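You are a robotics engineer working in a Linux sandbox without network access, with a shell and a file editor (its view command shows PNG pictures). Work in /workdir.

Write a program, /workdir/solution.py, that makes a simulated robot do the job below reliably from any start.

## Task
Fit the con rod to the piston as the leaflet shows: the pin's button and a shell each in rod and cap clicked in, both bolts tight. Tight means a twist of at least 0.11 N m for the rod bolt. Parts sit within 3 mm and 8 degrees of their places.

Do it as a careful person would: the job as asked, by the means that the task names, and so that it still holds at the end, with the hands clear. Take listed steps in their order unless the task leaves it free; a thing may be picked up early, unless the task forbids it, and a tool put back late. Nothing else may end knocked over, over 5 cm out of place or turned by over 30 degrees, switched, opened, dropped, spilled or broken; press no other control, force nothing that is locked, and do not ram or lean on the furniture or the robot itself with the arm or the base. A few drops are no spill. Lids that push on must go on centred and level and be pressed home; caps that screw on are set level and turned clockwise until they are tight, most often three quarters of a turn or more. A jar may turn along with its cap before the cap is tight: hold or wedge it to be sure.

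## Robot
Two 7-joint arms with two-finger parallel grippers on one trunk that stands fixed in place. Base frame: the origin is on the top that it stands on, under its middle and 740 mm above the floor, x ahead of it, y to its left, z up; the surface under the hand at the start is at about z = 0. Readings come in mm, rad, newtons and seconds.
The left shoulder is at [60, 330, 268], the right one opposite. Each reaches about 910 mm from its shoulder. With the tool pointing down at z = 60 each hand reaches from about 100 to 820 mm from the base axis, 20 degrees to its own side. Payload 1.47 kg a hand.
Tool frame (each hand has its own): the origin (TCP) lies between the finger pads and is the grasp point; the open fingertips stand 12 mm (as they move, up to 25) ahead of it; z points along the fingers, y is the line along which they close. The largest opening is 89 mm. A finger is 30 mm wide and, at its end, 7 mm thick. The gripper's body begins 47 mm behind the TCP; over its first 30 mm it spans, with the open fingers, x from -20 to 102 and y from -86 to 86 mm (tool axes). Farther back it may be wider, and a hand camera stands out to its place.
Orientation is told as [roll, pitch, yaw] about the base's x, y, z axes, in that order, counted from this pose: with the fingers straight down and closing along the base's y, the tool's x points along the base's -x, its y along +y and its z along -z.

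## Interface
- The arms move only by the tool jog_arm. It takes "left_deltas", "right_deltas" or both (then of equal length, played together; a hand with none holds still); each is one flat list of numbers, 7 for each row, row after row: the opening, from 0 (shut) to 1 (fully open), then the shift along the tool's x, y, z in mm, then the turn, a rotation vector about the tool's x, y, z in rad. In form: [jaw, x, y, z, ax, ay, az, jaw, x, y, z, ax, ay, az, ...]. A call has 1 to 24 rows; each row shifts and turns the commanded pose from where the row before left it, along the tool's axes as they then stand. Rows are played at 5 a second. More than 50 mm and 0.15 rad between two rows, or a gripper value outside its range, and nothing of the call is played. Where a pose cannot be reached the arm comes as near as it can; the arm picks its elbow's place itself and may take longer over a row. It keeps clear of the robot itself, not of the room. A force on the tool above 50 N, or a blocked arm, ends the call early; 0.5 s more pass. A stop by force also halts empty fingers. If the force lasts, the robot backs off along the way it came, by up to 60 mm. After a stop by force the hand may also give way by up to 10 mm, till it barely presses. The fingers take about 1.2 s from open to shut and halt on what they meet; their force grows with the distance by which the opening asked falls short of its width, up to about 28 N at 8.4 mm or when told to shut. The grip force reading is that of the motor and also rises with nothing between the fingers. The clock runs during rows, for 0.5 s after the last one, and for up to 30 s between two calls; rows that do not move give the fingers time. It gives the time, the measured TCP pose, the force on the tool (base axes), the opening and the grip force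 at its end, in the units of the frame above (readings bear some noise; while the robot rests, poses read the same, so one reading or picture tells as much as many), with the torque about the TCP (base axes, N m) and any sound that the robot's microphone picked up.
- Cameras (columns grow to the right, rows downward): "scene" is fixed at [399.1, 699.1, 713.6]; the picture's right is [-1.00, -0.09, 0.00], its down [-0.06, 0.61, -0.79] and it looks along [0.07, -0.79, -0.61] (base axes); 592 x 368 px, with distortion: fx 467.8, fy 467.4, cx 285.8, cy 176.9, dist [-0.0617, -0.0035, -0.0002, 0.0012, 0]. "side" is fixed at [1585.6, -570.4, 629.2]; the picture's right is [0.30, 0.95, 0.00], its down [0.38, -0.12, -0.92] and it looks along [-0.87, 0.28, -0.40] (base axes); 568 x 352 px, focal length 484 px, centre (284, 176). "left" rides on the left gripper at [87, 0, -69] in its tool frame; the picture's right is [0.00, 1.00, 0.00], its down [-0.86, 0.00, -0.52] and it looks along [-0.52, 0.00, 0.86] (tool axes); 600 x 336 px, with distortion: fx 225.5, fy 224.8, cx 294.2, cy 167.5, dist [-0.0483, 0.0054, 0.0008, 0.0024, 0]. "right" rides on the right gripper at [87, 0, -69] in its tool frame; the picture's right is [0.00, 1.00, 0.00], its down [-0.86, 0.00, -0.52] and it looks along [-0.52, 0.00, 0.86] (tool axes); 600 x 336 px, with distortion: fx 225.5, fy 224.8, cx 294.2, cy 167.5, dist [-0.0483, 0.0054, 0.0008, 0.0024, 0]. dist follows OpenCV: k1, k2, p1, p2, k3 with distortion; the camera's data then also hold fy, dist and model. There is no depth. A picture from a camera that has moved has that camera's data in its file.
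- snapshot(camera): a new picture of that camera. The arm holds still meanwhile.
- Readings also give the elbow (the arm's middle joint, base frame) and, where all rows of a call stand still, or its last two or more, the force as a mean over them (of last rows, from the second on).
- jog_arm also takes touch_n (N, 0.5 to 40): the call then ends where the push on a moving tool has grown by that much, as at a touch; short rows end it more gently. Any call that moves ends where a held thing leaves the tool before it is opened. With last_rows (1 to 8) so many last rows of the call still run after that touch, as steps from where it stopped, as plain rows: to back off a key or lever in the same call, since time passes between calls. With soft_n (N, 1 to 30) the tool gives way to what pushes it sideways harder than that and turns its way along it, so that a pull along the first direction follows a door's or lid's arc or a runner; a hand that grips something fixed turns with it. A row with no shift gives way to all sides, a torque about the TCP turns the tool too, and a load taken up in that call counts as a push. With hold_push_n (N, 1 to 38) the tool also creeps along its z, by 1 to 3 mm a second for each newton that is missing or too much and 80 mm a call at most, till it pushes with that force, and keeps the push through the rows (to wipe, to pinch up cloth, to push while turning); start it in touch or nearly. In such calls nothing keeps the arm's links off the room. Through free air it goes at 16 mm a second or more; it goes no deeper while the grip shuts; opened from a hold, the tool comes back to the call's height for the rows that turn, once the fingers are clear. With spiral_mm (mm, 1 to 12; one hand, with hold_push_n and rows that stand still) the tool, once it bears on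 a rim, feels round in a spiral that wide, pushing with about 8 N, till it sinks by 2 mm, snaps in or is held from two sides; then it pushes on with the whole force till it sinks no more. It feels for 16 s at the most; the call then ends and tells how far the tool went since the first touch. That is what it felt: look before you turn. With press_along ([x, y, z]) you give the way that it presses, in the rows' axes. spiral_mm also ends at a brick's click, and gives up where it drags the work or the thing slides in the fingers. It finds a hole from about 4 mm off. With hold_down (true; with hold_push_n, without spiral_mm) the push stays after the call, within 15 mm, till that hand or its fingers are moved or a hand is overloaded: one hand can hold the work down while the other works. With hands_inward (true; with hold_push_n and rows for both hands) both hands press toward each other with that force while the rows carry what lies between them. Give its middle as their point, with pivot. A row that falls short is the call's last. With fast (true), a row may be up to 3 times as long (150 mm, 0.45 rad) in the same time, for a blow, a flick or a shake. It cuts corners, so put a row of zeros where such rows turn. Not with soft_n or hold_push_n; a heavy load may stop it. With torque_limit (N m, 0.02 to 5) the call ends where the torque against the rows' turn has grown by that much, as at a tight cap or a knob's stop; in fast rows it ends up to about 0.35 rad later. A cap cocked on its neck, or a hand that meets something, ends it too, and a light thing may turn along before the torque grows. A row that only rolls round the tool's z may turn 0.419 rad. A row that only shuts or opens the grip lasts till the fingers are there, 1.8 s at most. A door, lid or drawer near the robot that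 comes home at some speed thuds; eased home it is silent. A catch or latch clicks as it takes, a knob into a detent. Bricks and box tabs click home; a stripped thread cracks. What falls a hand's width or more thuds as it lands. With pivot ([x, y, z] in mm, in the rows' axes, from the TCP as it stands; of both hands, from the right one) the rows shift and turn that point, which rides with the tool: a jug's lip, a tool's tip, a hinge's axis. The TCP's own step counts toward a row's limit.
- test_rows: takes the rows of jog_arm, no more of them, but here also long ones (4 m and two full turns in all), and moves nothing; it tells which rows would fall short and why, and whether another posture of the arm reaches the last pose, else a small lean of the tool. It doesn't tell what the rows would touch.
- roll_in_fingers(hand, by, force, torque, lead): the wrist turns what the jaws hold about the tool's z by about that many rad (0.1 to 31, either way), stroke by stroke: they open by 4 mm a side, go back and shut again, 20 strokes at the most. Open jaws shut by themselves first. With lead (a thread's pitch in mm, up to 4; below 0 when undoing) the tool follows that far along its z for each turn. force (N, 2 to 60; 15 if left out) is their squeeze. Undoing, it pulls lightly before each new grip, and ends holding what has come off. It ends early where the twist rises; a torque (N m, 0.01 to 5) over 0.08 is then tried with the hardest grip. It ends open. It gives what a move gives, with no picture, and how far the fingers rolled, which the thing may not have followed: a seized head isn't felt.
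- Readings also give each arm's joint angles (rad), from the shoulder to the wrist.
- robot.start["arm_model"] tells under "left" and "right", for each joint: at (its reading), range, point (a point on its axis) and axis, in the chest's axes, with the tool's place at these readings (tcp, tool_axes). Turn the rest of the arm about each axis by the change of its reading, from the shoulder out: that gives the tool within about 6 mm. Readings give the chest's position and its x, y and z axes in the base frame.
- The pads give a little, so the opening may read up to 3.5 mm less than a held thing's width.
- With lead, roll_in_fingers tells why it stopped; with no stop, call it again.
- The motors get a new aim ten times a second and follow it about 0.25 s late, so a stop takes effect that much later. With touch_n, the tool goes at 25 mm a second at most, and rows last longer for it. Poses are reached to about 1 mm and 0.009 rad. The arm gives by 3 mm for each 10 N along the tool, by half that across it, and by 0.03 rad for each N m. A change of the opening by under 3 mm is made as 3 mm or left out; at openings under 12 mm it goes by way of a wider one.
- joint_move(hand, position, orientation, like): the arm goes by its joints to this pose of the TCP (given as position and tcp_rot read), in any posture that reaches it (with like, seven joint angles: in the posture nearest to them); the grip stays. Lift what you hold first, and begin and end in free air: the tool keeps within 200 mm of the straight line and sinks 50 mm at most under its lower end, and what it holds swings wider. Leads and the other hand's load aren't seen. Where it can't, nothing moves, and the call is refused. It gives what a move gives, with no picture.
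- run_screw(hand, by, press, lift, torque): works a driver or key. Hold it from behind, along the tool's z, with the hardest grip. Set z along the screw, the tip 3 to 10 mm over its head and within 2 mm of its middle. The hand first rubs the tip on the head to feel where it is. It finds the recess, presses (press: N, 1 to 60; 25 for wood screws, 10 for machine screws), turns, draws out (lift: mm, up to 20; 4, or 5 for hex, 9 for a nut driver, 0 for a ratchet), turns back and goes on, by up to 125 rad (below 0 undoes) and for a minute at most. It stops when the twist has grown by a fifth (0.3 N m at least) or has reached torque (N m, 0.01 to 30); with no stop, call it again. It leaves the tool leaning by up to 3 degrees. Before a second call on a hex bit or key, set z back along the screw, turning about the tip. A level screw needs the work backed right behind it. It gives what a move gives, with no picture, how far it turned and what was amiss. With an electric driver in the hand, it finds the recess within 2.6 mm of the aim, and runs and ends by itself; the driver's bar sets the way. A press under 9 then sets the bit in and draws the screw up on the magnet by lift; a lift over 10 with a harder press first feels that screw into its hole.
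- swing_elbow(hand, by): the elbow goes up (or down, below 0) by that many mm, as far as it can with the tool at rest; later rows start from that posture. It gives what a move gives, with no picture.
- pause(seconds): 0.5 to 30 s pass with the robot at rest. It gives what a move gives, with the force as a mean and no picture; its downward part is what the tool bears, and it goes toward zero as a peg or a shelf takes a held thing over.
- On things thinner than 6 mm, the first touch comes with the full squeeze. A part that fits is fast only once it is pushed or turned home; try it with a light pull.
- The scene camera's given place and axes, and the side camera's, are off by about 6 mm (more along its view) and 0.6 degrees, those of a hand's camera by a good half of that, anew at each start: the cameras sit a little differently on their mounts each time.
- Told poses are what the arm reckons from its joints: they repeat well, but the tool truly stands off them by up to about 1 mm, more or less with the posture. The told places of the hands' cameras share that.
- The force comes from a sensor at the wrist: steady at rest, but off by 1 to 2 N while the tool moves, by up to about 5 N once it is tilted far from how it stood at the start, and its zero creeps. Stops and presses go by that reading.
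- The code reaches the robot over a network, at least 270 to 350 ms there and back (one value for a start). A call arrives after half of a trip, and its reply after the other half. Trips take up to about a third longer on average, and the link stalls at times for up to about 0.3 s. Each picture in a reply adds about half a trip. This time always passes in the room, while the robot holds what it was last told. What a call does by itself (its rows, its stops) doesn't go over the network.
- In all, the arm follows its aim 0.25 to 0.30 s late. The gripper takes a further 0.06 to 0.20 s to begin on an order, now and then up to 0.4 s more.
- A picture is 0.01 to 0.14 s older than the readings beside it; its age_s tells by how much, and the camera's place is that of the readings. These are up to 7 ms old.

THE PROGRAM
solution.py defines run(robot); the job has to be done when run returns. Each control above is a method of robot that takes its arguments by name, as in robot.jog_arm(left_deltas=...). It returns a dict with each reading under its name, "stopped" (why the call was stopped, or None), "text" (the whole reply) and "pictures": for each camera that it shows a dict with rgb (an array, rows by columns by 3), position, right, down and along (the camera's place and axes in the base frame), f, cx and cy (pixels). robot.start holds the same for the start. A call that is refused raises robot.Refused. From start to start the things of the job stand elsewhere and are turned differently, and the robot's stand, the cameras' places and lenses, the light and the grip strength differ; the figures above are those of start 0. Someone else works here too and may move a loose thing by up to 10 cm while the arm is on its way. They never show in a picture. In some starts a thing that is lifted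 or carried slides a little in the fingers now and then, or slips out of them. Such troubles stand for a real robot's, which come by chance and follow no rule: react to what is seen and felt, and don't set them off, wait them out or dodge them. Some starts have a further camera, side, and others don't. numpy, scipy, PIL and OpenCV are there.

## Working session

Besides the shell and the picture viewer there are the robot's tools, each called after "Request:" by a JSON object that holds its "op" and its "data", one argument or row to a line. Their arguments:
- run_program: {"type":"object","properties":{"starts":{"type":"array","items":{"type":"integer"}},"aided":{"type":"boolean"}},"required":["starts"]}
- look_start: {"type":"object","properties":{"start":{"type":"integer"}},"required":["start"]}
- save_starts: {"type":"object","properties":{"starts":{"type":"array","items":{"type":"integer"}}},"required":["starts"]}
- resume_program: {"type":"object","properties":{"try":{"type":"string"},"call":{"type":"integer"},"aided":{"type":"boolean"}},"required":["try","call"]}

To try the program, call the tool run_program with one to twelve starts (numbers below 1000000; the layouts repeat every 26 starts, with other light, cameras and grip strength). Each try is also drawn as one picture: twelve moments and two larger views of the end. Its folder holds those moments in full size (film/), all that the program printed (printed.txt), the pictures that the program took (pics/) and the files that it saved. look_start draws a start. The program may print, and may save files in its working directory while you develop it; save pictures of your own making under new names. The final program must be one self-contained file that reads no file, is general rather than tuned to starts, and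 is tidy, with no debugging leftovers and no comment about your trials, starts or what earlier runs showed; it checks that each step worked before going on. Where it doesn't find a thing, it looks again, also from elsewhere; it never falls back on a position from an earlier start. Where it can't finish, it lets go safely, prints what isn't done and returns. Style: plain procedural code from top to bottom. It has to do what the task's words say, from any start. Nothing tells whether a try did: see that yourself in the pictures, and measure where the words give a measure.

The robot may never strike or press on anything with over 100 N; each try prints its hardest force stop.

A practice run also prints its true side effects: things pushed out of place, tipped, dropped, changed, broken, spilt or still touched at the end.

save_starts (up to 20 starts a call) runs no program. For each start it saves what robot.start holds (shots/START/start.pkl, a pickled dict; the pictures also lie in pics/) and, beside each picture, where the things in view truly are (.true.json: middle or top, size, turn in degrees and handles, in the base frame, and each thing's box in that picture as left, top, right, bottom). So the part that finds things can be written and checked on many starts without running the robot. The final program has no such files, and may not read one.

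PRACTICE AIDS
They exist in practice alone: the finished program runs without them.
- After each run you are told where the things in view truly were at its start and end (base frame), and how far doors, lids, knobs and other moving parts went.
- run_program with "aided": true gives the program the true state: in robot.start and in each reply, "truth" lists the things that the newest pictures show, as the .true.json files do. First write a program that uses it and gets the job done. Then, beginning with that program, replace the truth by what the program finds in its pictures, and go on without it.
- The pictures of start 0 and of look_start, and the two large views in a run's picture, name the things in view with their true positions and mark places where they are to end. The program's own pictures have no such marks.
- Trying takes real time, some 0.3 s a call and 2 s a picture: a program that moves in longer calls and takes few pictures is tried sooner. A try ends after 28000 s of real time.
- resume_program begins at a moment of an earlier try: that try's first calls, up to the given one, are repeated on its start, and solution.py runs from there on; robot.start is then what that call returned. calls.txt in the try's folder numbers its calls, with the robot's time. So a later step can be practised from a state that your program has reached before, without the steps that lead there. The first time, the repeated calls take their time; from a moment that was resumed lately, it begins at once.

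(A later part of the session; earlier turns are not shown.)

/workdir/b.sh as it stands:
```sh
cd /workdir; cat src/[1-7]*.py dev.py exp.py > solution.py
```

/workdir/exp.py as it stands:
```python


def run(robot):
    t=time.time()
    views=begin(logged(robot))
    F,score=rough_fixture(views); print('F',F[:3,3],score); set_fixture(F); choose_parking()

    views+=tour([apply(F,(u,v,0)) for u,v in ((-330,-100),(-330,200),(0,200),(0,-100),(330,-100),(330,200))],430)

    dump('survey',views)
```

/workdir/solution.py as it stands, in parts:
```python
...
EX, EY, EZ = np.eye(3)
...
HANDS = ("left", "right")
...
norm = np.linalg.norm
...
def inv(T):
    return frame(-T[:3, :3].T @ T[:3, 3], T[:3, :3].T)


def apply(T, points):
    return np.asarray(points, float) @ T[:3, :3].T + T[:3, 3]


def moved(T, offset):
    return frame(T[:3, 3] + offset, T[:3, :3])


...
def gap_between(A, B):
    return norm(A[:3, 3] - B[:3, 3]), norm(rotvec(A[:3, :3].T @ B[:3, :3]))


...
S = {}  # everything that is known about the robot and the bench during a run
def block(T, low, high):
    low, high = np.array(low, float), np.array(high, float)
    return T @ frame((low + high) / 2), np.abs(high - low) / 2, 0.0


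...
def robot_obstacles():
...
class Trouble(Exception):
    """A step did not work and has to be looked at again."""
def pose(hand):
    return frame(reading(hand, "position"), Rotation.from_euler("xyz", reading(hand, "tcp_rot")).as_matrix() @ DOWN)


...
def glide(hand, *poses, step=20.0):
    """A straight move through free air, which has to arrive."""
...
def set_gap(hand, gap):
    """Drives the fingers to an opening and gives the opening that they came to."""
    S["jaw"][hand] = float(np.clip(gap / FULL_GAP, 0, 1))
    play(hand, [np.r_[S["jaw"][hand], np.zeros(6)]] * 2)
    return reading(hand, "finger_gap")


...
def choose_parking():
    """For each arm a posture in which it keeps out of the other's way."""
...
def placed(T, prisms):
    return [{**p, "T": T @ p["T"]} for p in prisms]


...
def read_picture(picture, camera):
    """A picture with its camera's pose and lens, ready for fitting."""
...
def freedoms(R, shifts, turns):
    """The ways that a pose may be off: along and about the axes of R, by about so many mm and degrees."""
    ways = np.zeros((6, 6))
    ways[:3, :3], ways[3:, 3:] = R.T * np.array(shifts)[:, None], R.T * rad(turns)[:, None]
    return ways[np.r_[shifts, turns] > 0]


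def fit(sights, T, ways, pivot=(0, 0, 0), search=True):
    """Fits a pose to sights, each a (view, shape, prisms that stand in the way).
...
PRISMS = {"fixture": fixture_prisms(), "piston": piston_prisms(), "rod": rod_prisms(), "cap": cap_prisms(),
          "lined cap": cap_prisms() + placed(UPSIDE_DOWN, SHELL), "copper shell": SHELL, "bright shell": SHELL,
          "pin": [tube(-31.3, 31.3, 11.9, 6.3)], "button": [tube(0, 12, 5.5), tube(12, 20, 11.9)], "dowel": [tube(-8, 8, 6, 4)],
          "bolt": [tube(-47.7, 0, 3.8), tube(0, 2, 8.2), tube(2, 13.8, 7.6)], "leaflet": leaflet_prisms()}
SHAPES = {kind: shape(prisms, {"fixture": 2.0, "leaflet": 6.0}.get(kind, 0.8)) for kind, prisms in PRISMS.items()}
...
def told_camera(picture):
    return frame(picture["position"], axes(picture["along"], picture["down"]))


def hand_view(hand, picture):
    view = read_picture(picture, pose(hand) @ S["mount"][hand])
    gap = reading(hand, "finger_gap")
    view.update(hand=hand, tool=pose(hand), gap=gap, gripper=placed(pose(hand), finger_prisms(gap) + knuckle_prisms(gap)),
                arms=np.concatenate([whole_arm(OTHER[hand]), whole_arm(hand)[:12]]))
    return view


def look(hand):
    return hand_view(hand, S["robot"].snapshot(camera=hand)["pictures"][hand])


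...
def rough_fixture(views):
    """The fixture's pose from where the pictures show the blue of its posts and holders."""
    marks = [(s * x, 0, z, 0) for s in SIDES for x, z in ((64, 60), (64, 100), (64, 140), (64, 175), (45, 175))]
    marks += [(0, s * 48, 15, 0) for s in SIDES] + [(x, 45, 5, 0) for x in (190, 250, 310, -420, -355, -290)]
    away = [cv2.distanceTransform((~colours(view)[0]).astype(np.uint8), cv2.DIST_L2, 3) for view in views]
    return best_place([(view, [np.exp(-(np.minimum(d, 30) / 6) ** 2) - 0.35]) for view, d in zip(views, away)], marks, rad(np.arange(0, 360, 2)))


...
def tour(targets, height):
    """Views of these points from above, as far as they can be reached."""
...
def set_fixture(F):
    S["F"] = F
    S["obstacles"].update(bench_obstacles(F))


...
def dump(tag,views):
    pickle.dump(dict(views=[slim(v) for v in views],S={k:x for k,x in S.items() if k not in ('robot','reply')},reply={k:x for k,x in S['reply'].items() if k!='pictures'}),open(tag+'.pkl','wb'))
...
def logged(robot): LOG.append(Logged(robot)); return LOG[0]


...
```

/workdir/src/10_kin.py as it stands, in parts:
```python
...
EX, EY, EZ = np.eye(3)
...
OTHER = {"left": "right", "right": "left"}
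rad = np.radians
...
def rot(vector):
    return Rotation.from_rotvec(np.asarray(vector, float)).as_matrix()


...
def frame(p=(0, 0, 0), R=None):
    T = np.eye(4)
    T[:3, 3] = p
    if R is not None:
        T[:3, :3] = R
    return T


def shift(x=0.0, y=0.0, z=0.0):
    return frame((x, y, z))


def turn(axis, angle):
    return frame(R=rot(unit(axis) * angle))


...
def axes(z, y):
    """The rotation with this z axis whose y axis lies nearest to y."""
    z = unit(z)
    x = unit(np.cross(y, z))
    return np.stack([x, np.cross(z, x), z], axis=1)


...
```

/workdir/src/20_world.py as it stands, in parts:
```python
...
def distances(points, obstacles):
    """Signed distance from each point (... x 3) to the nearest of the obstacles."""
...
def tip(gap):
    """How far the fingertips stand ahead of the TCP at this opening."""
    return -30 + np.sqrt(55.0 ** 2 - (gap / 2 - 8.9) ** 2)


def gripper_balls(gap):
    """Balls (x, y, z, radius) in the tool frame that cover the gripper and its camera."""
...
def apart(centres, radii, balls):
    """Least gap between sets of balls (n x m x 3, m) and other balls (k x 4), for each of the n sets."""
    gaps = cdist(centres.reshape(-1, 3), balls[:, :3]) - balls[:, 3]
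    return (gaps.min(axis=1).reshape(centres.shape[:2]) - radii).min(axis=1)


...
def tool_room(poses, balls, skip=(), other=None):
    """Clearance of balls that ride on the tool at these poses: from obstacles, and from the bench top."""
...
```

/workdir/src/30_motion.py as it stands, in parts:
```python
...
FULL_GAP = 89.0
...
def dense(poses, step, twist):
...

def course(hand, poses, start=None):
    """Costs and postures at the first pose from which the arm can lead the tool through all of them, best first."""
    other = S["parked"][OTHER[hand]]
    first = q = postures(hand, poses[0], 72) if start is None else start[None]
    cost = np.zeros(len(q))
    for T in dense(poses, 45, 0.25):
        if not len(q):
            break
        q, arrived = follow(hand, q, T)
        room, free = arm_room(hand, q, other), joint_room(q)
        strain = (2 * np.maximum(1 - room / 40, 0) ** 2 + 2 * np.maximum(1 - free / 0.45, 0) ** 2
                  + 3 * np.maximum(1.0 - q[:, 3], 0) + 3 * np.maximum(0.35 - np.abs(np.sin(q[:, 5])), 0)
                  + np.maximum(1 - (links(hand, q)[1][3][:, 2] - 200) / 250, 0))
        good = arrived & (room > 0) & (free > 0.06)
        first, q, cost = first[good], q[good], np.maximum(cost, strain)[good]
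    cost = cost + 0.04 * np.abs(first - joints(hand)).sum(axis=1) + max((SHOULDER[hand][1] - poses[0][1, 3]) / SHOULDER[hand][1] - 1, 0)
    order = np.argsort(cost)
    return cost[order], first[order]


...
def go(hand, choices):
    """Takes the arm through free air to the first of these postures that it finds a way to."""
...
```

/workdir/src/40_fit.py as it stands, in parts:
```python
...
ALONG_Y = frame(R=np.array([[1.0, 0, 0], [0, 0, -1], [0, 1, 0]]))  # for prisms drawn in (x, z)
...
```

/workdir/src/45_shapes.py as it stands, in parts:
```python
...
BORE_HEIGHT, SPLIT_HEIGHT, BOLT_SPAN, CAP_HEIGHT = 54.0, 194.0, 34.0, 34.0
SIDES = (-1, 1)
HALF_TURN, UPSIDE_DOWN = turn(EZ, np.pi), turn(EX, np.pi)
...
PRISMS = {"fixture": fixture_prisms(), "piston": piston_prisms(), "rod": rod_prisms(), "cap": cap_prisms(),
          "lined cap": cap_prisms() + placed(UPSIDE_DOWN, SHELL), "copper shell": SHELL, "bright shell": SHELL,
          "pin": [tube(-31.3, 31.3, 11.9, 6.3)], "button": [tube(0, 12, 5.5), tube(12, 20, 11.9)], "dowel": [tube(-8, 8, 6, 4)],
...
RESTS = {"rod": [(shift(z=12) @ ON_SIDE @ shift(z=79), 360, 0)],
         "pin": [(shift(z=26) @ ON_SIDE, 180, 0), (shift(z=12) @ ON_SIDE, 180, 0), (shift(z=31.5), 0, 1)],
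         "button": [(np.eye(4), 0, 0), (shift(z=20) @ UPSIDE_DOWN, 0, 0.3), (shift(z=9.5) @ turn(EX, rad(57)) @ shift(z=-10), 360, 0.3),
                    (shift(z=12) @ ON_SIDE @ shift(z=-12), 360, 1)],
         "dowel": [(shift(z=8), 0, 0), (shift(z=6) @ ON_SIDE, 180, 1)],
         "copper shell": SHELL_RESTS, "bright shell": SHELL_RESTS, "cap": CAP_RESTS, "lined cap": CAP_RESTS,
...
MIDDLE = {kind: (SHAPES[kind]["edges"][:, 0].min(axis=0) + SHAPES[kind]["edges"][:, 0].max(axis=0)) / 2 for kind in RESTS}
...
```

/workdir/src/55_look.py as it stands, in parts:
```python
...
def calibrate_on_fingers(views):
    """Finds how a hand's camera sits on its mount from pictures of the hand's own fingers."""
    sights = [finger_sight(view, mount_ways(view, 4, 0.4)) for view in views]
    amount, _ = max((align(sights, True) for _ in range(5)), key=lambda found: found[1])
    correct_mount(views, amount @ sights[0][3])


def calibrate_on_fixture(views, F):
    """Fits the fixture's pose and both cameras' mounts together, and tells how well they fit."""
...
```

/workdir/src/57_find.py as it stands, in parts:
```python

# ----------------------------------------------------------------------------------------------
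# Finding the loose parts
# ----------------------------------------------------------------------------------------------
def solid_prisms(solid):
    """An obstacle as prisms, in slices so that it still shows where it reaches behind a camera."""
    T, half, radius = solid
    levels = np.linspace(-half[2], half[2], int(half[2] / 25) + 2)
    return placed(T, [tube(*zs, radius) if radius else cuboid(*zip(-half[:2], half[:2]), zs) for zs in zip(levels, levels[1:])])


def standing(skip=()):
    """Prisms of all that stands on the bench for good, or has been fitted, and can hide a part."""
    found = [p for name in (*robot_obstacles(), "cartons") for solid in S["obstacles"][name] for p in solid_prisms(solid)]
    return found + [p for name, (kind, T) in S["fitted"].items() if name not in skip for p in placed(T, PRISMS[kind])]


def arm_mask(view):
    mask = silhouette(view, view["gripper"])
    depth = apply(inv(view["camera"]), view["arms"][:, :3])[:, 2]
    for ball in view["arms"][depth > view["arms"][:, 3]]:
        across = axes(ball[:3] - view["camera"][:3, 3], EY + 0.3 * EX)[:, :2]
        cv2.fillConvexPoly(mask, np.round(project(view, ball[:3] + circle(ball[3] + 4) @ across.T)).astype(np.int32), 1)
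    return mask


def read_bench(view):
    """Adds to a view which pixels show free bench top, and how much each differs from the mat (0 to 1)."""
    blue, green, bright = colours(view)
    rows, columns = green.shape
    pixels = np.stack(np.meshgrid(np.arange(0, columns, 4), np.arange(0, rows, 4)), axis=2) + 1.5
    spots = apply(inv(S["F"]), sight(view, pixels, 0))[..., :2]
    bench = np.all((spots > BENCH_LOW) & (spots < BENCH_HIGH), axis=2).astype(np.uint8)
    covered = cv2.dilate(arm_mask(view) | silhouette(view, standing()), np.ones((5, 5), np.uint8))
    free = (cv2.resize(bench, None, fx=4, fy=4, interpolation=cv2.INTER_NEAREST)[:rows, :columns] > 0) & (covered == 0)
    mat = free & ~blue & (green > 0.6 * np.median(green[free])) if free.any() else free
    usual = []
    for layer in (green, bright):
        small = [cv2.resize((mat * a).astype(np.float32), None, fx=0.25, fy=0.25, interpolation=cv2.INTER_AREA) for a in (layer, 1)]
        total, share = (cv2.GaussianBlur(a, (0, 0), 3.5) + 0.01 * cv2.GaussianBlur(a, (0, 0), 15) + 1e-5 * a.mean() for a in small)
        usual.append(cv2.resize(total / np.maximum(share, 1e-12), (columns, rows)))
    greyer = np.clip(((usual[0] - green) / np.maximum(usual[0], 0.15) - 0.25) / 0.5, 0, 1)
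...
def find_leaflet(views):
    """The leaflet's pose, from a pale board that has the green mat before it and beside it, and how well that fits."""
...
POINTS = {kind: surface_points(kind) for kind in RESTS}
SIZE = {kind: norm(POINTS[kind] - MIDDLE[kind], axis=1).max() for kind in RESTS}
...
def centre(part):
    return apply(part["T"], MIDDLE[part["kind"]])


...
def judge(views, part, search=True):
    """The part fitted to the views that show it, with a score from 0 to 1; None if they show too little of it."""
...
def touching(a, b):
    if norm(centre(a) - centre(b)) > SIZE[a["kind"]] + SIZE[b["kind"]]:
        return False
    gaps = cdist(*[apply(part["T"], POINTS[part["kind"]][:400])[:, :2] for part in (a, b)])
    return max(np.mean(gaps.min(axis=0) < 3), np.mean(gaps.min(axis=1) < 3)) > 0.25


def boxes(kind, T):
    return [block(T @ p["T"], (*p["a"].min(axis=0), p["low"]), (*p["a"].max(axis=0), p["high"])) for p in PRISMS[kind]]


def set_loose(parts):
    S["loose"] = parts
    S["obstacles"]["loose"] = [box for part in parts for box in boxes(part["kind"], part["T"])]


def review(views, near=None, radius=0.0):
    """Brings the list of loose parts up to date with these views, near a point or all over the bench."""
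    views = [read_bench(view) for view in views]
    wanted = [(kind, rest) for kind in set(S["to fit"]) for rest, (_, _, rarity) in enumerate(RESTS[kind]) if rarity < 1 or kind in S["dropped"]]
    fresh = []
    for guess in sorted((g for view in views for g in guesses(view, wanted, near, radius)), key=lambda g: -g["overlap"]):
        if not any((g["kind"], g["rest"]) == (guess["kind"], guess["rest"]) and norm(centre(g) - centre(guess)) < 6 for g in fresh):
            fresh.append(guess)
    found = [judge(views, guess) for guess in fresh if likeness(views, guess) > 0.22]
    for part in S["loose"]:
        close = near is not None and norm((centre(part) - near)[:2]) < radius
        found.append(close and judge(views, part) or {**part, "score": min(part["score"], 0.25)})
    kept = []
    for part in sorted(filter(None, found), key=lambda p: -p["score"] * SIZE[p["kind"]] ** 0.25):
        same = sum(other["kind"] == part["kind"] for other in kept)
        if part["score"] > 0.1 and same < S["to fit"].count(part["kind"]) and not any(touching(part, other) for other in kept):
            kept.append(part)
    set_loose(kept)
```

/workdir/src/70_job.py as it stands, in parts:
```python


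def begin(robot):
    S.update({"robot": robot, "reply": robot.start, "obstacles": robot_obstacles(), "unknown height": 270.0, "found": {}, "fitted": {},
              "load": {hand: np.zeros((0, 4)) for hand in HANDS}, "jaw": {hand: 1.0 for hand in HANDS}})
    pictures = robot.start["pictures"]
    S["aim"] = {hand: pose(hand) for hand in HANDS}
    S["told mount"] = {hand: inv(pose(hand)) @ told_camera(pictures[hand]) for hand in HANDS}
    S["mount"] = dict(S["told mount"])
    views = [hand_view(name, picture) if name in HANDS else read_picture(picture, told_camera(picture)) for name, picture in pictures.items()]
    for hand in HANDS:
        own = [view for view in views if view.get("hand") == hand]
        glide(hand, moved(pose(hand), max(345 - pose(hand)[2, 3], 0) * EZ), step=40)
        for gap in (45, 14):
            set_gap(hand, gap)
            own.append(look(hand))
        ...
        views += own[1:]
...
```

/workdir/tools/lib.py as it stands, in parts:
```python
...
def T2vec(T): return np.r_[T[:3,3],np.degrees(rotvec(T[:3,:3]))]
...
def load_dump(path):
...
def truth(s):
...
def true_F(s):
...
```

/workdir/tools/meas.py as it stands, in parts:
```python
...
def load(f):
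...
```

```bash
cd /workdir; python3 - <<'E'
p='src/57_find.py'; s=open(p).read()
s=s.replace('''    found = [judge(views, guess) for guess in fresh if likeness(views, guess) > 0.22]
    for part in S["loose"]:
        close = near is not None and norm((centre(part) - near)[:2]) < radius
        found.append(close and judge(views, part) or {**part, "score": min(part["score"], 0.25)})
    kept = []
    for part in sorted(filter(None, found), key=lambda p: -p["score"] * SIZE[p["kind"]] ** 0.25):
''','''    found, kept = [], []
    for part in S["loose"]:
        close = near is not None and norm((centre(part) - near)[:2]) < radius
        found.append(close and judge(views, part) or {**part, "score": min(part["score"], 0.25)})
    for like, guess in sorted(((likeness(views, guess), guess) for guess in fresh), key=lambda entry: -entry[0]):
        if like > 0.22 and not any(part["score"] > 0.7 * like and touching(part, guess) for part in found):
            found += filter(None, [judge(views, guess)])
    for part in sorted(found, key=lambda p: -p["score"] * SIZE[p["kind"]] ** 0.25):
''')
open(p,'w').write(s)
open('src/70_job.py','w').write('''

# ----------------------------------------------------------------------------------------------
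# The job
# ----------------------------------------------------------------------------------------------
def begin(robot):
    """Takes in the start, sets each hand's camera right on its own fingers, and gives the views so far."""
    S.update({"robot": robot, "reply": robot.start, "obstacles": robot_obstacles(), "unknown height": 270.0, "fitted": {},
              "loose": [], "dropped": set(), "load": {hand: np.zeros((0, 4)) for hand in HANDS}, "jaw": {hand: 1.0 for hand in HANDS},
              "to fit": ["rod", "pin", "button", "dowel", "dowel", "copper shell", "bright shell", "cap", "bolt", "bolt"]})
    pictures = robot.start["pictures"]
    S["aim"] = {hand: pose(hand) for hand in HANDS}
    S["told mount"] = {hand: inv(pose(hand)) @ told_camera(pictures[hand]) for hand in HANDS}
    S["mount"] = dict(S["told mount"])
    views = [hand_view(name, picture) if name in HANDS else read_picture(picture, told_camera(picture)) for name, picture in pictures.items()]
    for hand in HANDS:
        own = [view for view in views if view.get("hand") == hand]
        glide(hand, moved(pose(hand), max(345 - pose(hand)[2, 3], 0) * EZ), step=40)
        for gap in (45, 14):
            set_gap(hand, gap)
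            own.append(look(hand))
        calibrate_on_fingers(own)
        views += own[1:]
    return views


def survey(views):
    """Finds the fixture, the piston, the leaflet and the loose parts."""
    F = rough_fixture(views)[0]
    for height in (430, 480, 530):
        set_fixture(F)
        choose_parking()
        views = views + tour([apply(F, (u, v, 0)) for u in (-330, 0, 330) for v in (-100, 200)], height)
        hand_views = [view for view in views if "hand" in view]
        seen, quality = calibrate_on_fixture(hand_views, rough_fixture(views)[0])
        agrees, F = gap_between(seen, F)[0] < 60 and quality > 0.3, seen
        if agrees:
            break
    else:
        raise Trouble("the fixture was not found")
    set_fixture(F)
    piston = fit(hand_views, SHAPES["piston"], F, freedoms(F[:3, 3], np.eye(3), (0.5, 0.5, 0), (0, 0, 2)), placed(F, PRISMS["fixture"]))[0]
    S["fitted"] = {"fixture": ("fixture", F), "piston": ("piston", piston)}
    hand_views = [view for view in hand_views if not 30 < view["gap"] < 60]
    leaflet, score = find_leaflet(hand_views)
    if score > 1:
        S["fitted"]["leaflet"] = ("leaflet", leaflet)
        S["obstacles"]["leaflet"] = [block(leaflet, (-215, -100 + 0.72 * z, z), (215, 100, z + 30)) for z in range(0, 270, 30)]
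    S["unknown height"] = 0.0
    review(hand_views)
    return views
''')
open('exp.py','w').write('''

def run(robot):
    t=time.time()
    views=survey(begin(logged(robot)))
    dump('survey',views)
    print(len(views),len(S['loose']),np.array([p['score'] for p in S['loose']])[-3:],round(time.time()-t))
''')
E
sh b.sh; python3 -c "import ast;ast.parse(open('solution.py').read())"
```

```text
(no output)
```

Request:
{"op": "run_program", "data": {
  "starts": [15,21,23,11,19,0]
}}

```text
start 15: the program ran to its end; ended at 77 s after 43 calls; force stops 0; side effects: none; picture: runs/019_start15/film.png
truly, at the start (base frame, mm): con rod middle [70.0, 151.0, 12.0], turned 151.0 degrees; gudgeon pin middle [80.0, -179.0, 26.0], turned -90.0 degrees; rod cap middle [265.0, -110.0, 17.0], turned 63.0 degrees; ring dowel middle [115.0, -128.0, 8.0], turned -86.0 degrees; ring dowel middle [160.0, -161.0, 8.0], turned 74.0 degrees; pin button middle [153.0, -272.0, 10.0], turned -86.0 degrees; copper bearing shell middle [274.0, 68.0, 13.0], turned -160.0 degrees; bright bearing shell middle [285.0, 372.0, 13.0], turned 178.0 degrees; rod bolt middle [304.0, -24.0, 6.0], turned 95.0 degrees; rod bolt middle [42.0, -113.0, 6.0], turned 147.0 degrees; leaflet middle [456.0, 341.0, 133.0], turned -85.0 degrees; slipper piston middle [160.0, 0.0, 45.0], turned -90.0 degrees
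truly, at the end (base frame, mm): con rod middle [70.0, 151.0, 12.0], turned 151.0 degrees; gudgeon pin middle [80.0, -179.0, 26.0], turned -90.0 degrees; rod cap middle [265.0, -110.0, 17.0], turned 63.0 degrees; ring dowel middle [115.0, -128.0, 8.0], turned -86.0 degrees; ring dowel middle [160.0, -161.0, 8.0], turned 74.0 degrees; pin button middle [153.0, -272.0, 10.0], turned -86.0 degrees; copper bearing shell middle [274.0, 68.0, 13.0], turned -160.0 degrees; bright bearing shell middle [285.0, 372.0, 13.0], turned 178.0 degrees; rod bolt middle [304.0, -24.0, 6.0], turned 95.0 degrees; rod bolt middle [42.0, -113.0, 6.0], turned 147.0 degrees; parts carton middle [580.0, -440.0, 35.0], turned -93.0 degrees
14 10 [0.24 0.23 0.17] 103

start 21: the program ran to its end; ended at 59 s after 35 calls; force stops 0; side effects: none; picture: runs/019_start21/film.png
truly, at the start (base frame, mm): con rod middle [40.0, 494.0, 12.0], turned -157.0 degrees; gudgeon pin middle [130.0, 71.0, 26.0], turned -90.0 degrees; rod cap middle [324.0, 370.0, 17.0], turned 56.0 degrees; ring dowel middle [342.0, 216.0, 8.0], turned 91.0 degrees; pin button middle [468.0, 114.0, 10.0], turned 16.0 degrees; copper bearing shell middle [242.0, 458.0, 13.0], turned 12.0 degrees; bright bearing shell middle [115.0, 764.0, 13.0], turned -116.0 degrees; rod bolt middle [16.0, 234.0, 6.0], turned -160.0 degrees; rod bolt middle [267.0, 122.0, 6.0], turned 131.0 degrees; slipper piston middle [210.0, 250.0, 45.0], turned -90.0 degrees
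truly, at the end (base frame, mm): con rod middle [40.0, 494.0, 12.0], turned -157.0 degrees; gudgeon pin middle [130.0, 71.0, 26.0], turned -90.0 degrees; rod cap middle [324.0, 370.0, 17.0], turned 56.0 degrees; ring dowel middle [75.0, -47.0, 8.0], turned -147.0 degrees; ring dowel middle [342.0, 216.0, 8.0], turned 91.0 degrees; pin button middle [468.0, 114.0, 10.0], turned 16.0 degrees; copper bearing shell middle [242.0, 458.0, 13.0], turned 12.0 degrees; bright bearing shell middle [115.0, 764.0, 13.0], turned -116.0 degrees; rod bolt middle [16.0, 234.0, 6.0], turned -160.0 degrees; rod bolt middle [267.0, 122.0, 6.0], turned 131.0 degrees; parts carton middle [630.0, -190.0, 35.0], turned -93.0 degrees
14 10 [0.32 0.15 0.17] 98

start 23: the program ran to its end; ended at 66 s after 37 calls; force stops 0; side effects: none; picture: runs/019_start23/film.png
truly, at the start (base frame, mm): con rod middle [230.0, 545.0, 12.0], turned -178.0 degrees; gudgeon pin middle [130.0, 171.0, 26.0], turned -90.0 degrees; rod cap middle [106.0, 686.0, 17.0], turned -172.0 degrees; ring dowel middle [76.0, 95.0, 8.0], turned -113.0 degrees; ring dowel middle [123.0, 252.0, 8.0], turned -114.0 degrees; pin button middle [91.0, 458.0, 10.0], turned 49.0 degrees; copper bearing shell middle [318.0, 634.0, 13.0], turned 171.0 degrees; bright bearing shell middle [316.0, 222.0, 13.0], turned 23.0 degrees; rod bolt middle [235.0, 49.0, 8.0], turned 130.0 degrees; rod bolt middle [169.0, 214.0, 6.0], turned 127.0 degrees; parts carton middle [630.0, -90.0, 35.0], turned -93.0 degrees; slipper piston middle [210.0, 350.0, 45.0], turned -90.0 degrees
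truly, at the end (base frame, mm): con rod middle [230.0, 545.0, 12.0], turned -178.0 degrees; gudgeon pin middle [130.0, 171.0, 26.0], turned -90.0 degrees; rod cap middle [106.0, 686.0, 17.0], turned -172.0 degrees; ring dowel middle [76.0, 95.0, 8.0], turned -113.0 degrees; ring dowel middle [123.0, 252.0, 8.0], turned -114.0 degrees; copper bearing shell middle [318.0, 634.0, 13.0], turned 171.0 degrees; bright bearing shell middle [316.0, 222.0, 13.0], turned 23.0 degrees; rod bolt middle [235.0, 49.0, 8.0], turned 130.0 degrees; rod bolt middle [169.0, 214.0, 6.0], turned 127.0 degrees; slipper piston middle [210.0, 350.0, 45.0], turned -90.0 degrees
14 10 [0.23 0.17 0.12] 106

start 11: the program ran to its end; ended at 65 s after 38 calls; force stops 0; side effects: none; picture: runs/019_start11/film.png
truly, at the start (base frame, mm): con rod middle [163.0, -22.0, 12.0], turned 177.0 degrees; gudgeon pin middle [130.0, -429.0, 26.0], turned -90.0 degrees; rod cap middle [316.0, -219.0, 17.0], turned 109.0 degrees; ring dowel middle [27.0, -530.0, 8.0], turned -118.0 degrees; ring dowel middle [191.0, -606.0, 8.0], turned -100.0 degrees; pin button middle [286.0, -645.0, 10.0], turned 150.0 degrees; copper bearing shell middle [297.0, 17.0, 13.0], turned 23.0 degrees; bright bearing shell middle [219.0, 105.0, 13.0], turned -79.0 degrees; rod bolt middle [321.0, -406.0, 6.0], turned 91.0 degrees; rod bolt middle [410.0, -397.0, 6.0], turned 71.0 degrees; leaflet middle [532.0, -86.0, 133.0], turned -110.0 degrees; slipper piston middle [210.0, -250.0, 45.0], turned -90.0 degrees
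truly, at the end (base frame, mm): con rod middle [163.0, -22.0, 12.0], turned 177.0 degrees; gudgeon pin middle [130.0, -429.0, 26.0], turned -90.0 degrees; rod cap middle [316.0, -219.0, 17.0], turned 109.0 degrees; ring dowel middle [27.0, -530.0, 8.0], turned -118.0 degrees; ring dowel middle [191.0, -606.0, 8.0], turned -100.0 degrees; pin button middle [286.0, -645.0, 10.0], turned 150.0 degrees; copper bearing shell middle [297.0, 17.0, 13.0], turned 23.0 degrees; bright bearing shell middle [219.0, 105.0, 13.0], turned -79.0 degrees; rod bolt middle [321.0, -406.0, 6.0], turned 91.0 degrees; rod bolt middle [410.0, -397.0, 6.0], turned 71.0 degrees; parts carton middle [630.0, -690.0, 35.0], turned -93.0 degrees
14 10 [0.31 0.32 0.31] 97

start 19: the program ran to its end; ended at 52 s after 32 calls; force stops 0; side effects: none; picture: runs/019_start19/film.png
truly, at the start (base frame, mm): con rod middle [186.0, 184.0, 12.0], turned -159.0 degrees; gudgeon pin middle [130.0, -229.0, 26.0], turned -90.0 degrees; rod cap middle [352.0, -3.0, 17.0], turned -11.0 degrees; ring dowel middle [150.0, -401.0, 8.0], turned -124.0 degrees; ring dowel middle [296.0, -218.0, 8.0], turned -23.0 degrees; pin button middle [380.0, 67.0, 10.0], turned -57.0 degrees; copper bearing shell middle [103.0, 10.0, 13.0], turned -160.0 degrees; bright bearing shell middle [303.0, 126.0, 13.0], turned -102.0 degrees; rod bolt middle [427.0, -175.0, 6.0], turned -18.0 degrees; rod bolt middle [332.0, -289.0, 6.0], turned 89.0 degrees; leaflet middle [531.0, 211.0, 133.0], turned -85.0 degrees; slipper piston middle [210.0, -50.0, 45.0], turned -90.0 degrees; parts carton middle [630.0, -490.0, 35.0], turned -93.0 degrees
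truly, at the end (base frame, mm): con rod middle [186.0, 184.0, 12.0], turned -159.0 degrees; gudgeon pin middle [130.0, -229.0, 26.0], turned -90.0 degrees; rod cap middle [352.0, -3.0, 17.0], turned -11.0 degrees; ring dowel middle [150.0, -401.0, 8.0], turned -124.0 degrees; ring dowel middle [296.0, -218.0, 8.0], turned -23.0 degrees; pin button middle [380.0, 67.0, 10.0], turned -57.0 degrees; copper bearing shell middle [103.0, 10.0, 13.0], turned -160.0 degrees; bright bearing shell middle [303.0, 126.0, 13.0], turned -102.0 degrees; rod bolt middle [427.0, -175.0, 6.0], turned -18.0 degrees; rod bolt middle [332.0, -289.0, 6.0], turned 89.0 degrees; parts carton middle [630.0, -490.0, 35.0], turned -93.0 degrees
14 10 [0.36 0.41 0.4 ] 97

start 0: the program ran to its end; ended at 58 s after 37 calls; force stops 0; side effects: none; picture: runs/019_start0/film.png
truly, at the start (base frame, mm): con rod middle [558.0, -296.0, 12.0], turned 38.0 degrees; gudgeon pin middle [312.0, 0.0, 26.0], turned 135.0 degrees; rod cap middle [756.0, -351.0, 17.0], turned 142.0 degrees; ring dowel middle [226.0, -247.0, 8.0], turned 140.0 degrees; ring dowel middle [98.0, 160.0, 8.0], turned 62.0 degrees; pin button middle [392.0, -16.0, 10.0], turned -61.0 degrees; copper bearing shell middle [462.0, -362.0, 13.0], turned 91.0 degrees; bright bearing shell middle [493.0, -473.0, 13.0], turned 122.0 degrees; rod bolt middle [286.0, -64.0, 6.0], turned -26.0 degrees; rod bolt middle [485.0, -121.0, 6.0], turned 53.0 degrees; leaflet middle [357.0, -551.0, 133.0], turned 137.0 degrees; slipper piston middle [382.0, -184.0, 45.0], turned 135.0 degrees
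truly, at the end (base frame, mm): con rod middle [558.0, -296.0, 12.0], turned 38.0 degrees; gudgeon pin middle [312.0, 0.0, 26.0], turned 135.0 degrees; rod cap middle [756.0, -351.0, 17.0], turned 142.0 degrees; ring dowel middle [226.0, -247.0, 8.0], turned 140.0 degrees; ring dowel middle [98.0, 160.0, 8.0], turned 62.0 degrees; pin button middle [392.0, -16.0, 10.0], turned -61.0 degrees; copper bearing shell middle [462.0, -362.0, 13.0], turned 91.0 degrees; bright bearing shell middle [493.0, -473.0, 13.0], turned 122.0 degrees; rod bolt middle [286.0, -64.0, 6.0], turned -26.0 degrees; rod bolt middle [485.0, -121.0, 6.0], turned 53.0 degrees
a view is left out: the right arm found no way
13 10 [0.27 0.31 0.19] 99
```

```bash
cd /workdir; cat > tools/t16.py <<'E'
exec(open('/workdir/tools/lib.py').read())
for s in (0,11,15,19,21,23):
    load_dump(f'runs/019_start{s}/survey.pkl'); o=''
    for c in S['loose']:
        tr=[t for t in truth(s) if t['kind']==c['kind']]; t=min(tr,key=lambda t:norm(np.array(t['centre'])-centre(c)))
        R=c['T'][:3,:3]@RESTS[c['kind']][c['rest']][0][:3,:3].T; a=np.degrees(np.arctan2(R[1,0],R[0,0]))
        if c['kind'] in('rod','bolt','cap','pin','copper shell'): o+=' %s %.0f d%.1f;'%(c['kind'][:3],(a-t['yaw'])%360,norm(t['centre']-centre(c)))
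    print(s,o,T2vec(inv(S['F'])@S['fitted']['piston'][1]))
E
python3 tools/t16.py
```

```text
0  rod 360 d1.0; cap 360 d0.9; bol 205 d0.9; cop 359 d0.8; bol 205 d0.9; pin 0 d1.9; [-0.11 -0.11  0.    0.    0.    0.11]
11  cap 0 d0.6; rod 360 d0.8; bol 206 d0.6; bol 334 d0.6; cop 1 d0.4; pin 181 d0.5; [ 0.06 -0.21  0.    0.    0.   -0.25]
15  cap 0 d1.4; bol 335 d1.1; rod 0 d0.6; cop 180 d1.1; pin 180 d0.7; bol 335 d0.5; [-0.18  0.12  0.    0.    0.   -0.34]
19  cap 180 d1.0; rod 0 d1.6; bol 335 d0.8; bol 335 d0.8; cop 180 d2.2; pin 180 d1.7; [-0.09 -0.41  0.    0.    0.   -0.02]
21  cap 360 d0.4; bol 205 d0.6; cop 1 d0.5; rod 360 d0.7; bol 204 d1.2; pin 170 d3.4; [-0.28 -0.17  0.    0.    0.   -0.45]
23  cap 180 d0.7; rod 0 d0.7; cop 360 d0.3; bol 180 d2.2; pin 180 d0.6; bol 205 d0.8; [ 0.03 -0.07  0.    0.    0.   -0.23]
```

```bash
cd /workdir; python3 - <<'E'
p='src/30_motion.py'; s=open(p).read()
s=s.replace('''def course(hand, poses, start=None):
    """Costs and postures at the first pose from which the arm can lead the tool through all of them, best first."""
    other = S["parked"][OTHER[hand]]
''','''def course(hand, poses, start=None, other=None):
    """Costs and postures at the first pose from which the arm can lead the tool through all of them, best first."""
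    other = S["parked"][OTHER[hand]] if other is None else other
''')
open(p,'w').write(s)
p='src/57_find.py'; s=open(p).read()
s=s.replace('''    S["loose"] = parts
    S["obstacles"]["loose"] = [box for part in parts for box in boxes(part["kind"], part["T"])]
''','''    S["loose"] = [{**part, "name": f"loose {number}"} for number, part in enumerate(parts)]
    S["obstacles"] = {name: solids for name, solids in S["obstacles"].items() if not name.startswith("loose")}
    S["obstacles"].update({part["name"]: boxes(part["kind"], part["T"]) for part in S["loose"]})
''')
open(p,'w').write(s)
E
cat > src/50_grasp.py <<'E'


# ----------------------------------------------------------------------------------------------
# Choosing a hand and a hold
# ----------------------------------------------------------------------------------------------
def holds(point, closing, lead, depth, width, tilts, fits=True, cost=0.0, margin=8.0):
    """Ways to hold a part: dicts with its pose in the tool frame, and whether it can be fitted from there.

    The fingers close along `closing` on `width`, and come at `point` along `lead`, tilted about the closing
    axis. Their foremost edge or corner ends `depth` beyond that point. All this is in the part's frame.
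    The tilts come in the order of preference."""
    found = []
    for rank, tilt in enumerate(tilts):
        for side in SIDES:
            R = axes(rot(closing * rad(tilt)) @ lead, side * closing)
            way = lead @ R
            share = np.clip(way[0] / 0.35, -1, 1)
            corner = np.array([13 * share, 0, tip(width) - 2])
            ahead = 2 + 13 * abs(way[0]) * (1 - abs(share))
            tool = frame(np.asarray(point) + lead * (depth - ahead) - R @ corner, R)
            found.append({"part": inv(tool), "width": width, "open": min(width + 2 * margin, FULL_GAP), "fits": fits, "cost": cost + 0.25 * rank})
    return found


def spins(count):
    return [turn(EZ, a) for a in np.arange(count) * 2 * np.pi / count]


def rolled(found, angles):
    """The same holds further round a ring."""
    return [{**hold, "part": hold["part"] @ turn(EY, rad(angle)), "cost": hold["cost"] + abs(angle) / 20} for angle in angles for hold in found]


SHELL_HOLDS = (rolled(holds((0, 0, -25.1), EY, -EZ, -2.5, 22, (0,)), (0, 18, -18))
               + holds((0, 0, 0), EX, EZ, -2, 50, (0,), False, 1) + holds((0, 0, -8), EX, EY, 8, 50, (0,), False, 1))
CAP_HOLDS = (rolled(holds((0, 0, 32.5), EY, -EZ, 12, 24, (0,)), (0, 15, -15)) + holds((32, 0, 0), EY, EZ, 16, 24, (0,), False)
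             + holds((27, 0, 0), EY, EZ, 20, 24, (25, -25, 45, -45), False, 0.3) + holds((BOLT_SPAN + 2, 0, 17), EZ, EY, 9, 34, (0, 30, -30), False, 1))
HOLDS = {"rod": holds((0, 0, -78), EX, EY, 9.5, 26.5, (-30, -42, -18), margin=5) + holds((0, 0, -140), EX, EY, 9.5, 35, (0, 25, -25), False),
         "pin": holds((0, -4, -31.3), EX, EZ, 15, 23.8, (65, 78, 50, 90)),
         "button": holds((0, 0, 20), EX, -EZ, 9.5, 23.8, (45, 58, 32, 75, 90)) + holds((0, 0, 0), EX, EZ, 8, 11, (0, 25), False)
         + holds((0, 0, 20), EX, -EZ, 8, 23.8, (0,), False),
         "dowel": holds((0, 0, 8), EX, -EZ, 6.5, 12, (0, 25, 45)),
         "copper shell": SHELL_HOLDS, "bright shell": SHELL_HOLDS, "cap": CAP_HOLDS, "lined cap": CAP_HOLDS,
         "bolt": holds((0, 0, 7), EX, -EY, 6, 16, (35, 22, 48, 10)) + holds((0, 0, -38), EX, -EY, 2.5, 7.6, (-25, -45), False, 1)}
SPINS = {kind: spins(12 if kind in ("pin", "button", "dowel", "bolt") else 2) for kind in HOLDS}
SAME = {kind: SPINS[kind] + [UPSIDE_DOWN @ G for G in SPINS[kind] if kind in ("pin", "dowel")] for kind in HOLDS}

# The way of each part into its seat, in the seat's frame: from where it is aimed to where it is let go.
SHELL_WAY = [shift(z=38), shift(z=2.7)]
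WAYS = {"rod": [shift(0, -90, 45), shift(z=45), shift()], "pin": [shift(z=-72), shift(z=-21)], "button": [shift(z=20), shift(z=2.5)],
        "dowel": [shift(z=20), shift()], "copper shell": SHELL_WAY, "bright shell": SHELL_WAY, "lined cap": [shift(z=24), shift()],
        "bolt": [shift(z=58), shift(z=21)]}


def cover_balls(kind, X):
    """Balls that cover a part at the pose X."""
    cells, member = np.unique(np.round((POINTS[kind] - MIDDLE[kind]) / 18), axis=0, return_inverse=True)
    groups = [apply(X, POINTS[kind][member.ravel() == i]) for i in range(len(cells))]
    return np.array([[*group.mean(axis=0), norm(group - group.mean(axis=0), axis=1).max()] for group in groups])


def passage(poses, gaps, skip):
    """A cost for leading the gripper through the poses with these openings; infinite if it does not fit.

    The fingers may touch the obstacles that are named in skip."""
    stations = np.array(dense(poses, 12, 0.1))
    balls = np.concatenate([gripper_balls(gap) for gap in gaps])
    fingers = balls[:, 3] < 5
    near, low = tool_room(stations, balls[fingers], skip)
    if near.min() < 0.5 or low.min() < 0.8:
        return np.inf
    own = distances(stations[:, None, :3, 3] + balls[:, :3] @ np.swapaxes(stations[:, :3, :3], 1, 2), sum(robot_obstacles().values(), []))
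    wide = min(np.min(tool_room(stations, balls[~fingers])), np.min(own - balls[:, 3]) - 5)
    return 1.5 * max(1 - near.min() / 6, 0) ** 2 + 2.5 * max(1 - wide / 18, 0) ** 2 if wide > 1.5 else np.inf


def cheapest(options, hands=HANDS):
    """The best of options (dicts with poses and a cost) with the hand for it and its postures, or None."""
    best = None
    for option in sorted(options, key=lambda o: o["cost"]):
        if option["cost"] + 0.3 >= (best["cost"] if best else np.inf):
            break
        for hand in hands:
            cost, q = course(hand, option["poses"])
            if len(q) and (not best or option["cost"] + cost[0] < best["cost"]):
                best = {**option, "cost": option["cost"] + cost[0], "postures": q, "hand": hand}
    return best


def pick_options(part, hold):
    """Ways to take a part from the bench with a hold: the poses for a first look, for a second one and for the grasp."""
    found = []
    for G in SAME[part["kind"]]:
        grasp = part["T"] @ G @ inv(hold["part"])
        if grasp[2, 2] > -0.45 or abs(grasp[2, 1]) > 0.55:
            continue
        grasp = moved(grasp, max(1.5 - tool_room([grasp], gripper_balls(hold["width"])[:20])[1][0], 0) * EZ * (abs(grasp[2, 1]) < 0.2))
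        for back, opening, extra in ((EZ, hold["open"], 0), (-grasp[:3, 2], hold["open"], 0.3), (EZ, hold["width"] + 7, 1)):
            poses = [moved(grasp, 50 * back + 60 * EZ), moved(grasp, 50 * back), grasp]
            cost = passage(poses, (opening, hold["width"]), [part["name"]])
            if cost < np.inf:
                found.append({"poses": poses, "hold": hold, "open": opening, "T": part["T"] @ G, "cost": cost + extra + 3 * abs(grasp[2, 1])})
            if cost < 0.5:
                break
    return found


def place_options(seat, turns, way, hold, skip):
    """Ways to lead what a hold has along its way into a seat: a pose further out, the poses of that way, and the retreat."""
    found = []
    for G in turns:
        poses = [seat @ G @ station @ inv(hold["part"]) for station in way]
        if poses[0][2, 2] > 0.1:
            continue
        leave = poses[-1] @ shift(z=-55)
        cost = passage([poses[-1], leave], [hold["open"]], skip)
        for first in (moved(poses[0], 55 * EZ), poses[0] @ shift(z=-55)) if cost < np.inf else ():
            more = passage([first, *poses], [hold["width"]], skip)
            if more < np.inf:
                found.append({"poses": [first, *poses, leave], "hold": hold, "turn": G, "cost": max(cost, more)})
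            if more < 0.5:
                break
    return found


def swaps(kind, giving):
    """The holds that the other hand can take while one has a part: (cost, number of the hold, its pose in the first tool's frame)."""
    own = np.concatenate([gripper_balls(gap) for gap in (giving["width"], giving["width"] + 8)])
    found = []
    for number, hold in enumerate(HOLDS[kind]):
        balls = np.concatenate([gripper_balls(gap) for gap in (hold["width"], hold["open"])])
        poses = np.array([giving["part"] @ G @ inv(hold["part"]) for G in SAME[kind]])
        poses = poses[poses[:, 2, 2] < 0.3]
        if len(poses):
            centres = poses[:, None, :3, 3] + balls[:, :3] @ np.swapaxes(poses[:, :3, :3], 1, 2)
            room = np.min([apart(centres - back * poses[:, None, :3, 2], balls[:, 3], own) for back in (0, 12)], axis=0)
            found += [(2 * max(1 - r / 8, 0) ** 2 + 0.5 * (1 + T[2, 2]), number, T) for r, T in zip(room, poses) if r > 1.0]
    return found


def prospects(kind, target, rounds):
    """For each hand and hold, what it would cost to get the part from there into its seat with so many handovers at most."""
    options = [place_options(target["seat"](), SPINS[kind], WAYS[kind], hold, target["skip"]) if hold["fits"] else [] for hold in HOLDS[kind]]
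    costs = {hand: np.array([(cheapest(some, [hand]) or {"cost": np.inf})["cost"] + hold["cost"] for some, hold in zip(options, HOLDS[kind])])
             for hand in HANDS}
    found = [costs]
    offers = [swaps(kind, hold) for hold in HOLDS[kind]] if rounds else []
    for _ in range(rounds):
        costs = {hand: np.minimum(costs[hand], [min((4 + hold["cost"] + c + costs[OTHER[hand]][n] for c, n, _ in offer), default=np.inf)
                                                for hold, offer in zip(HOLDS[kind], offers)]) for hand in HANDS}
        found.append(costs)
    return found


def plan_pick(part, onward):
    """The best way to take a part, given what each hand and hold would cost from there on."""
    best, options = None, {}
    for later, hand, number in sorted((cost, hand, number) for hand in HANDS for number, cost in enumerate(onward[hand])):
        if later + 0.3 >= (best["cost"] if best else np.inf):
            break
        if number not in options:
            options[number] = pick_options(part, HOLDS[part["kind"]][number])
        option = cheapest(options[number], [hand])
        if option and (not best or option["cost"] + later < best["cost"]):
            best = {**option, "cost": option["cost"] + later}
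    return best
E
mv src/50_grasp.py src/58_grasp.py
cat > tools/scene.py <<'E'
# builds S for a layout from the truth
def scene(s):
    F=true_F(s); st=pickle.load(open(f'/workdir/shots/{s}/start.pkl','rb'))
    S.clear(); S.update({'reply':st,'obstacles':robot_obstacles(),'unknown height':0.,'fitted':{},'load':{h:np.zeros((0,4)) for h in HANDS},'loose':[]}); set_fixture(F); choose_parking()
    parts=[]; tr=truth(s)
    if s==21: tr.append(dict(kind='dowel',centre=[75,-47,8],yaw=0,tilt=0))
    L={21:(-264.8,352.8,-13.5),23:(-259.3,364.6,1.9)}.get(s)
    if L: leaflet=F@shift(*L[:2])@turn(EZ,rad(L[2]))
    for t in tr:
        k=t['kind']; yaw=t['yaw']
        if k=='leaflet': leaflet=frame([*t['centre'][:2],0],rot(EZ*rad(yaw)))
        if k not in RESTS: continue
        rest=0
        if k=='button': rest={0:0,180:1,57:2}.get(t.get('tilt',0),0)
        if k=='bolt': yaw+= -25 if s%2 else 205
        if k=='button' and rest==2: yaw=np.degrees(np.arctan2(F[1,0],F[0,0]))+90
        T=turn(EZ,rad(yaw))@RESTS[k][rest][0]; d=t['centre']-apply(T,MIDDLE[k]); d[2]*=abs(d[2])>1.5; T=moved(T,d)
        p=dict(kind=k,rest=rest,T=T,score=.5)
        if not any(norm(centre(p)-centre(q))<5 for q in parts): parts.append(p)
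    S['obstacles']['leaflet']=[block(leaflet,(-215,-100+0.72*z,z),(215,100,z+30)) for z in range(0,270,30)]
    set_loose(parts); return F
E
cat > tools/t17.py <<'E'
exec(open('/workdir/tools/lib.py').read()); exec(open('/workdir/tools/scene.py').read())
for s in map(int,sys.argv[1:]):
    t0=time.time(); F=scene(s); R=F@shift(z=SPLIT_HEIGHT); o=''; skip=['piston','rod','cap']
    def get(k): return [p for p in S['loose'] if p['kind']==k][0]
    for k,seat in (('rod',R),('pin',F@shift(z=54)@turn(EX,-np.pi/2)),('button',F@shift(0,-21.5,54)@ALONG_Y),('dowel',R@shift(34,0,2)),('dowel',R@shift(-34,0,2)),('copper shell',R),('bright shell',None),('lined cap',R),('bolt',R@shift(34,0,34)),('bolt',R@shift(-34,0,34))):
        sk=skip
        if seat is None: c=get('cap'); seat=c['T']@UPSIDE_DOWN; sk=[c['name']]
        p=get('cap' if k=='lined cap' else k)
        pr=prospects(k,dict(seat=lambda:seat,skip=sk),2); b=plan_pick(p,pr[-1])
        if b:
            n=[i for i,h in enumerate(HOLDS[k]) if h is b['hold']][0]; lv=[c[b['hand']][n] for c in pr]; hv=lv.index(lv[-1])
            o+=' %s:%s%d%s %.1f/%.1f'%(k[:3],b['hand'][0],n,'*'*hv,b['cost']-lv[-1],lv[-1])
        else:
            b=plan_pick(p,{h:np.zeros(len(HOLDS[k])) for h in HANDS}); o+=' %s:NONE(pick %s place %.1f)'%(k[:3],b and b['hand'],min(pr[0]['left'].min(),pr[0]['right'].min()))
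        set_loose([q for q in S['loose'] if q['name']!=p['name']])
        if k=='rod': S['obstacles']['rod']=boxes('rod',R)
        if k=='lined cap': S['obstacles']['cap']=boxes('cap',R)
    print(s,round(time.time()-t0),o,flush=True)
E
export OMP_NUM_THREADS=1; python3 tools/t17.py 0 15 11 19 & python3 tools/t17.py 1 21 23 25; wait
```

```text
1 10  rod:r0 0.5/1.9 pin:r1 0.7/0.2 but:r1 0.3/0.3 dow:r1 0.1/0.0 dow:r1 0.2/0.0 cop:r3 0.5/1.0 bri:r0 0.2/0.1 lin:r6* 0.2/5.7 bol:r1 0.4/0.1 bol:r1 0.4/0.1
0 12  rod:r2 0.5/1.9 pin:r1 0.6/0.3 but:r1 0.3/0.3 dow:r1 0.3/0.0 dow:r2 0.8/0.5 cop:r1 0.1/0.1 bri:r0 0.3/0.8 lin:r6* 0.4/4.7 bol:r1 0.1/0.2 bol:r3 1.0/0.4
21 12  rod:l1 0.3/1.3 pin:l3 0.7/1.5 but:l4 0.2/1.3 dow:l1 0.3/0.3 dow:l5 0.8/0.7 cop:l1 0.3/0.8 bri:l0 0.2/0.3 lin:r9* 2.3/4.7 bol:r9* 0.9/5.2 bol:l1 0.3/0.2
15 12  rod:l5 1.5/1.0 pin:NONE(pick right place inf) but:NONE(pick right place inf) dow:r0 0.6/0.1 dow:r0 0.3/0.2 cop:l0 0.2/0.1 bri:l1 0.4/0.5 lin:r6* 0.2/4.2 bol:r0 0.2/0.1 bol:r7 0.9/1.0
23 12  rod:l1 0.1/0.8 pin:NONE(pick left place inf) but:l1** 0.3/10.0 dow:l3 0.4/0.4 dow:l5 0.6/0.7 cop:l0 0.1/1.0 bri:l0 0.3/0.1 lin:l6* 0.2/6.6 bol:r8* 0.4/5.2 bol:l7 2.4/0.9
11 11  rod:r3 0.7/1.8 pin:r3 1.0/1.5 but:r4 0.2/1.3 dow:r3 0.3/0.4 dow:r1 0.3/0.3 cop:r0 0.2/0.8 bri:NONE(pick None place 0.5) lin:l7* 1.0/4.4 bol:r1 0.2/0.2 bol:r1 0.2/0.2
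25 11  rod:r5 1.3/2.4 pin:r1 0.7/0.2 but:l10* 0.5/4.5 dow:r1 0.2/0.0 dow:r1 0.2/0.0 cop:r4 0.5/1.0 bri:r0 0.3/0.3 lin:l6* 1.3/4.1 bol:l9* 0.8/5.1 bol:r7 0.2/0.9
19 10  rod:l5 1.5/2.0 pin:r4 0.6/2.6 but:l0 0.7/1.1 dow:r2 0.3/0.4 dow:r0 0.3/0.1 cop:NONE(pick None place 0.1) bri:l1 0.2/0.2 lin:l6* 0.1/4.2 bol:r0 0.3/0.1 bol:r0 0.2/0.2
```

```bash
cd /workdir; export OMP_NUM_THREADS=1; (python3 tools/t17.py 2 3 4 5 6 7 8 9 10 & python3 tools/t17.py 12 13 14 16 17 18 20 22 24; wait) | python3 -c "
import sys,re
for l in sys.stdin:
    it=re.findall(r'(\w+):(NONE\(.*?\)|[lr]\d+\** [\d.]+/[\d.]+)',l); o=[]
    for k,v in it:
        m=re.match(r'[lr]\d+(\**) ([\d.]+)/([\d.]+)',v)
        if not m or float(m[2])>1.5 or float(m[3])>(7 if k=='lin' else 2.5): o.append(k+':'+v)
    print(l.split()[0],o)"
```

```text
2 ['bri:r4 1.7/1.1']
12 []
3 []
13 []
14 []
4 ['rod:r6* 0.2/5.0']
16 []
5 ['rod:r2 1.8/1.8', 'cop:r0 1.7/0.1']
17 ['rod:r6* 0.3/7.3', 'bol:l8* 0.4/5.1']
6 []
7 ['rod:r7* 0.3/7.3']
18 ['cop:NONE(pick None place 0.1)', 'bri:NONE(pick None place 0.2)', 'bol:l9* 0.9/5.1']
20 ['rod:r7* 0.2/7.3']
8 ['rod:r7* 0.2/5.0', 'bri:r2 1.8/1.1', 'bol:r8* 4.0/5.7']
9 []
22 []
10 []
24 ['cop:NONE(pick None place 0.1)']
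```

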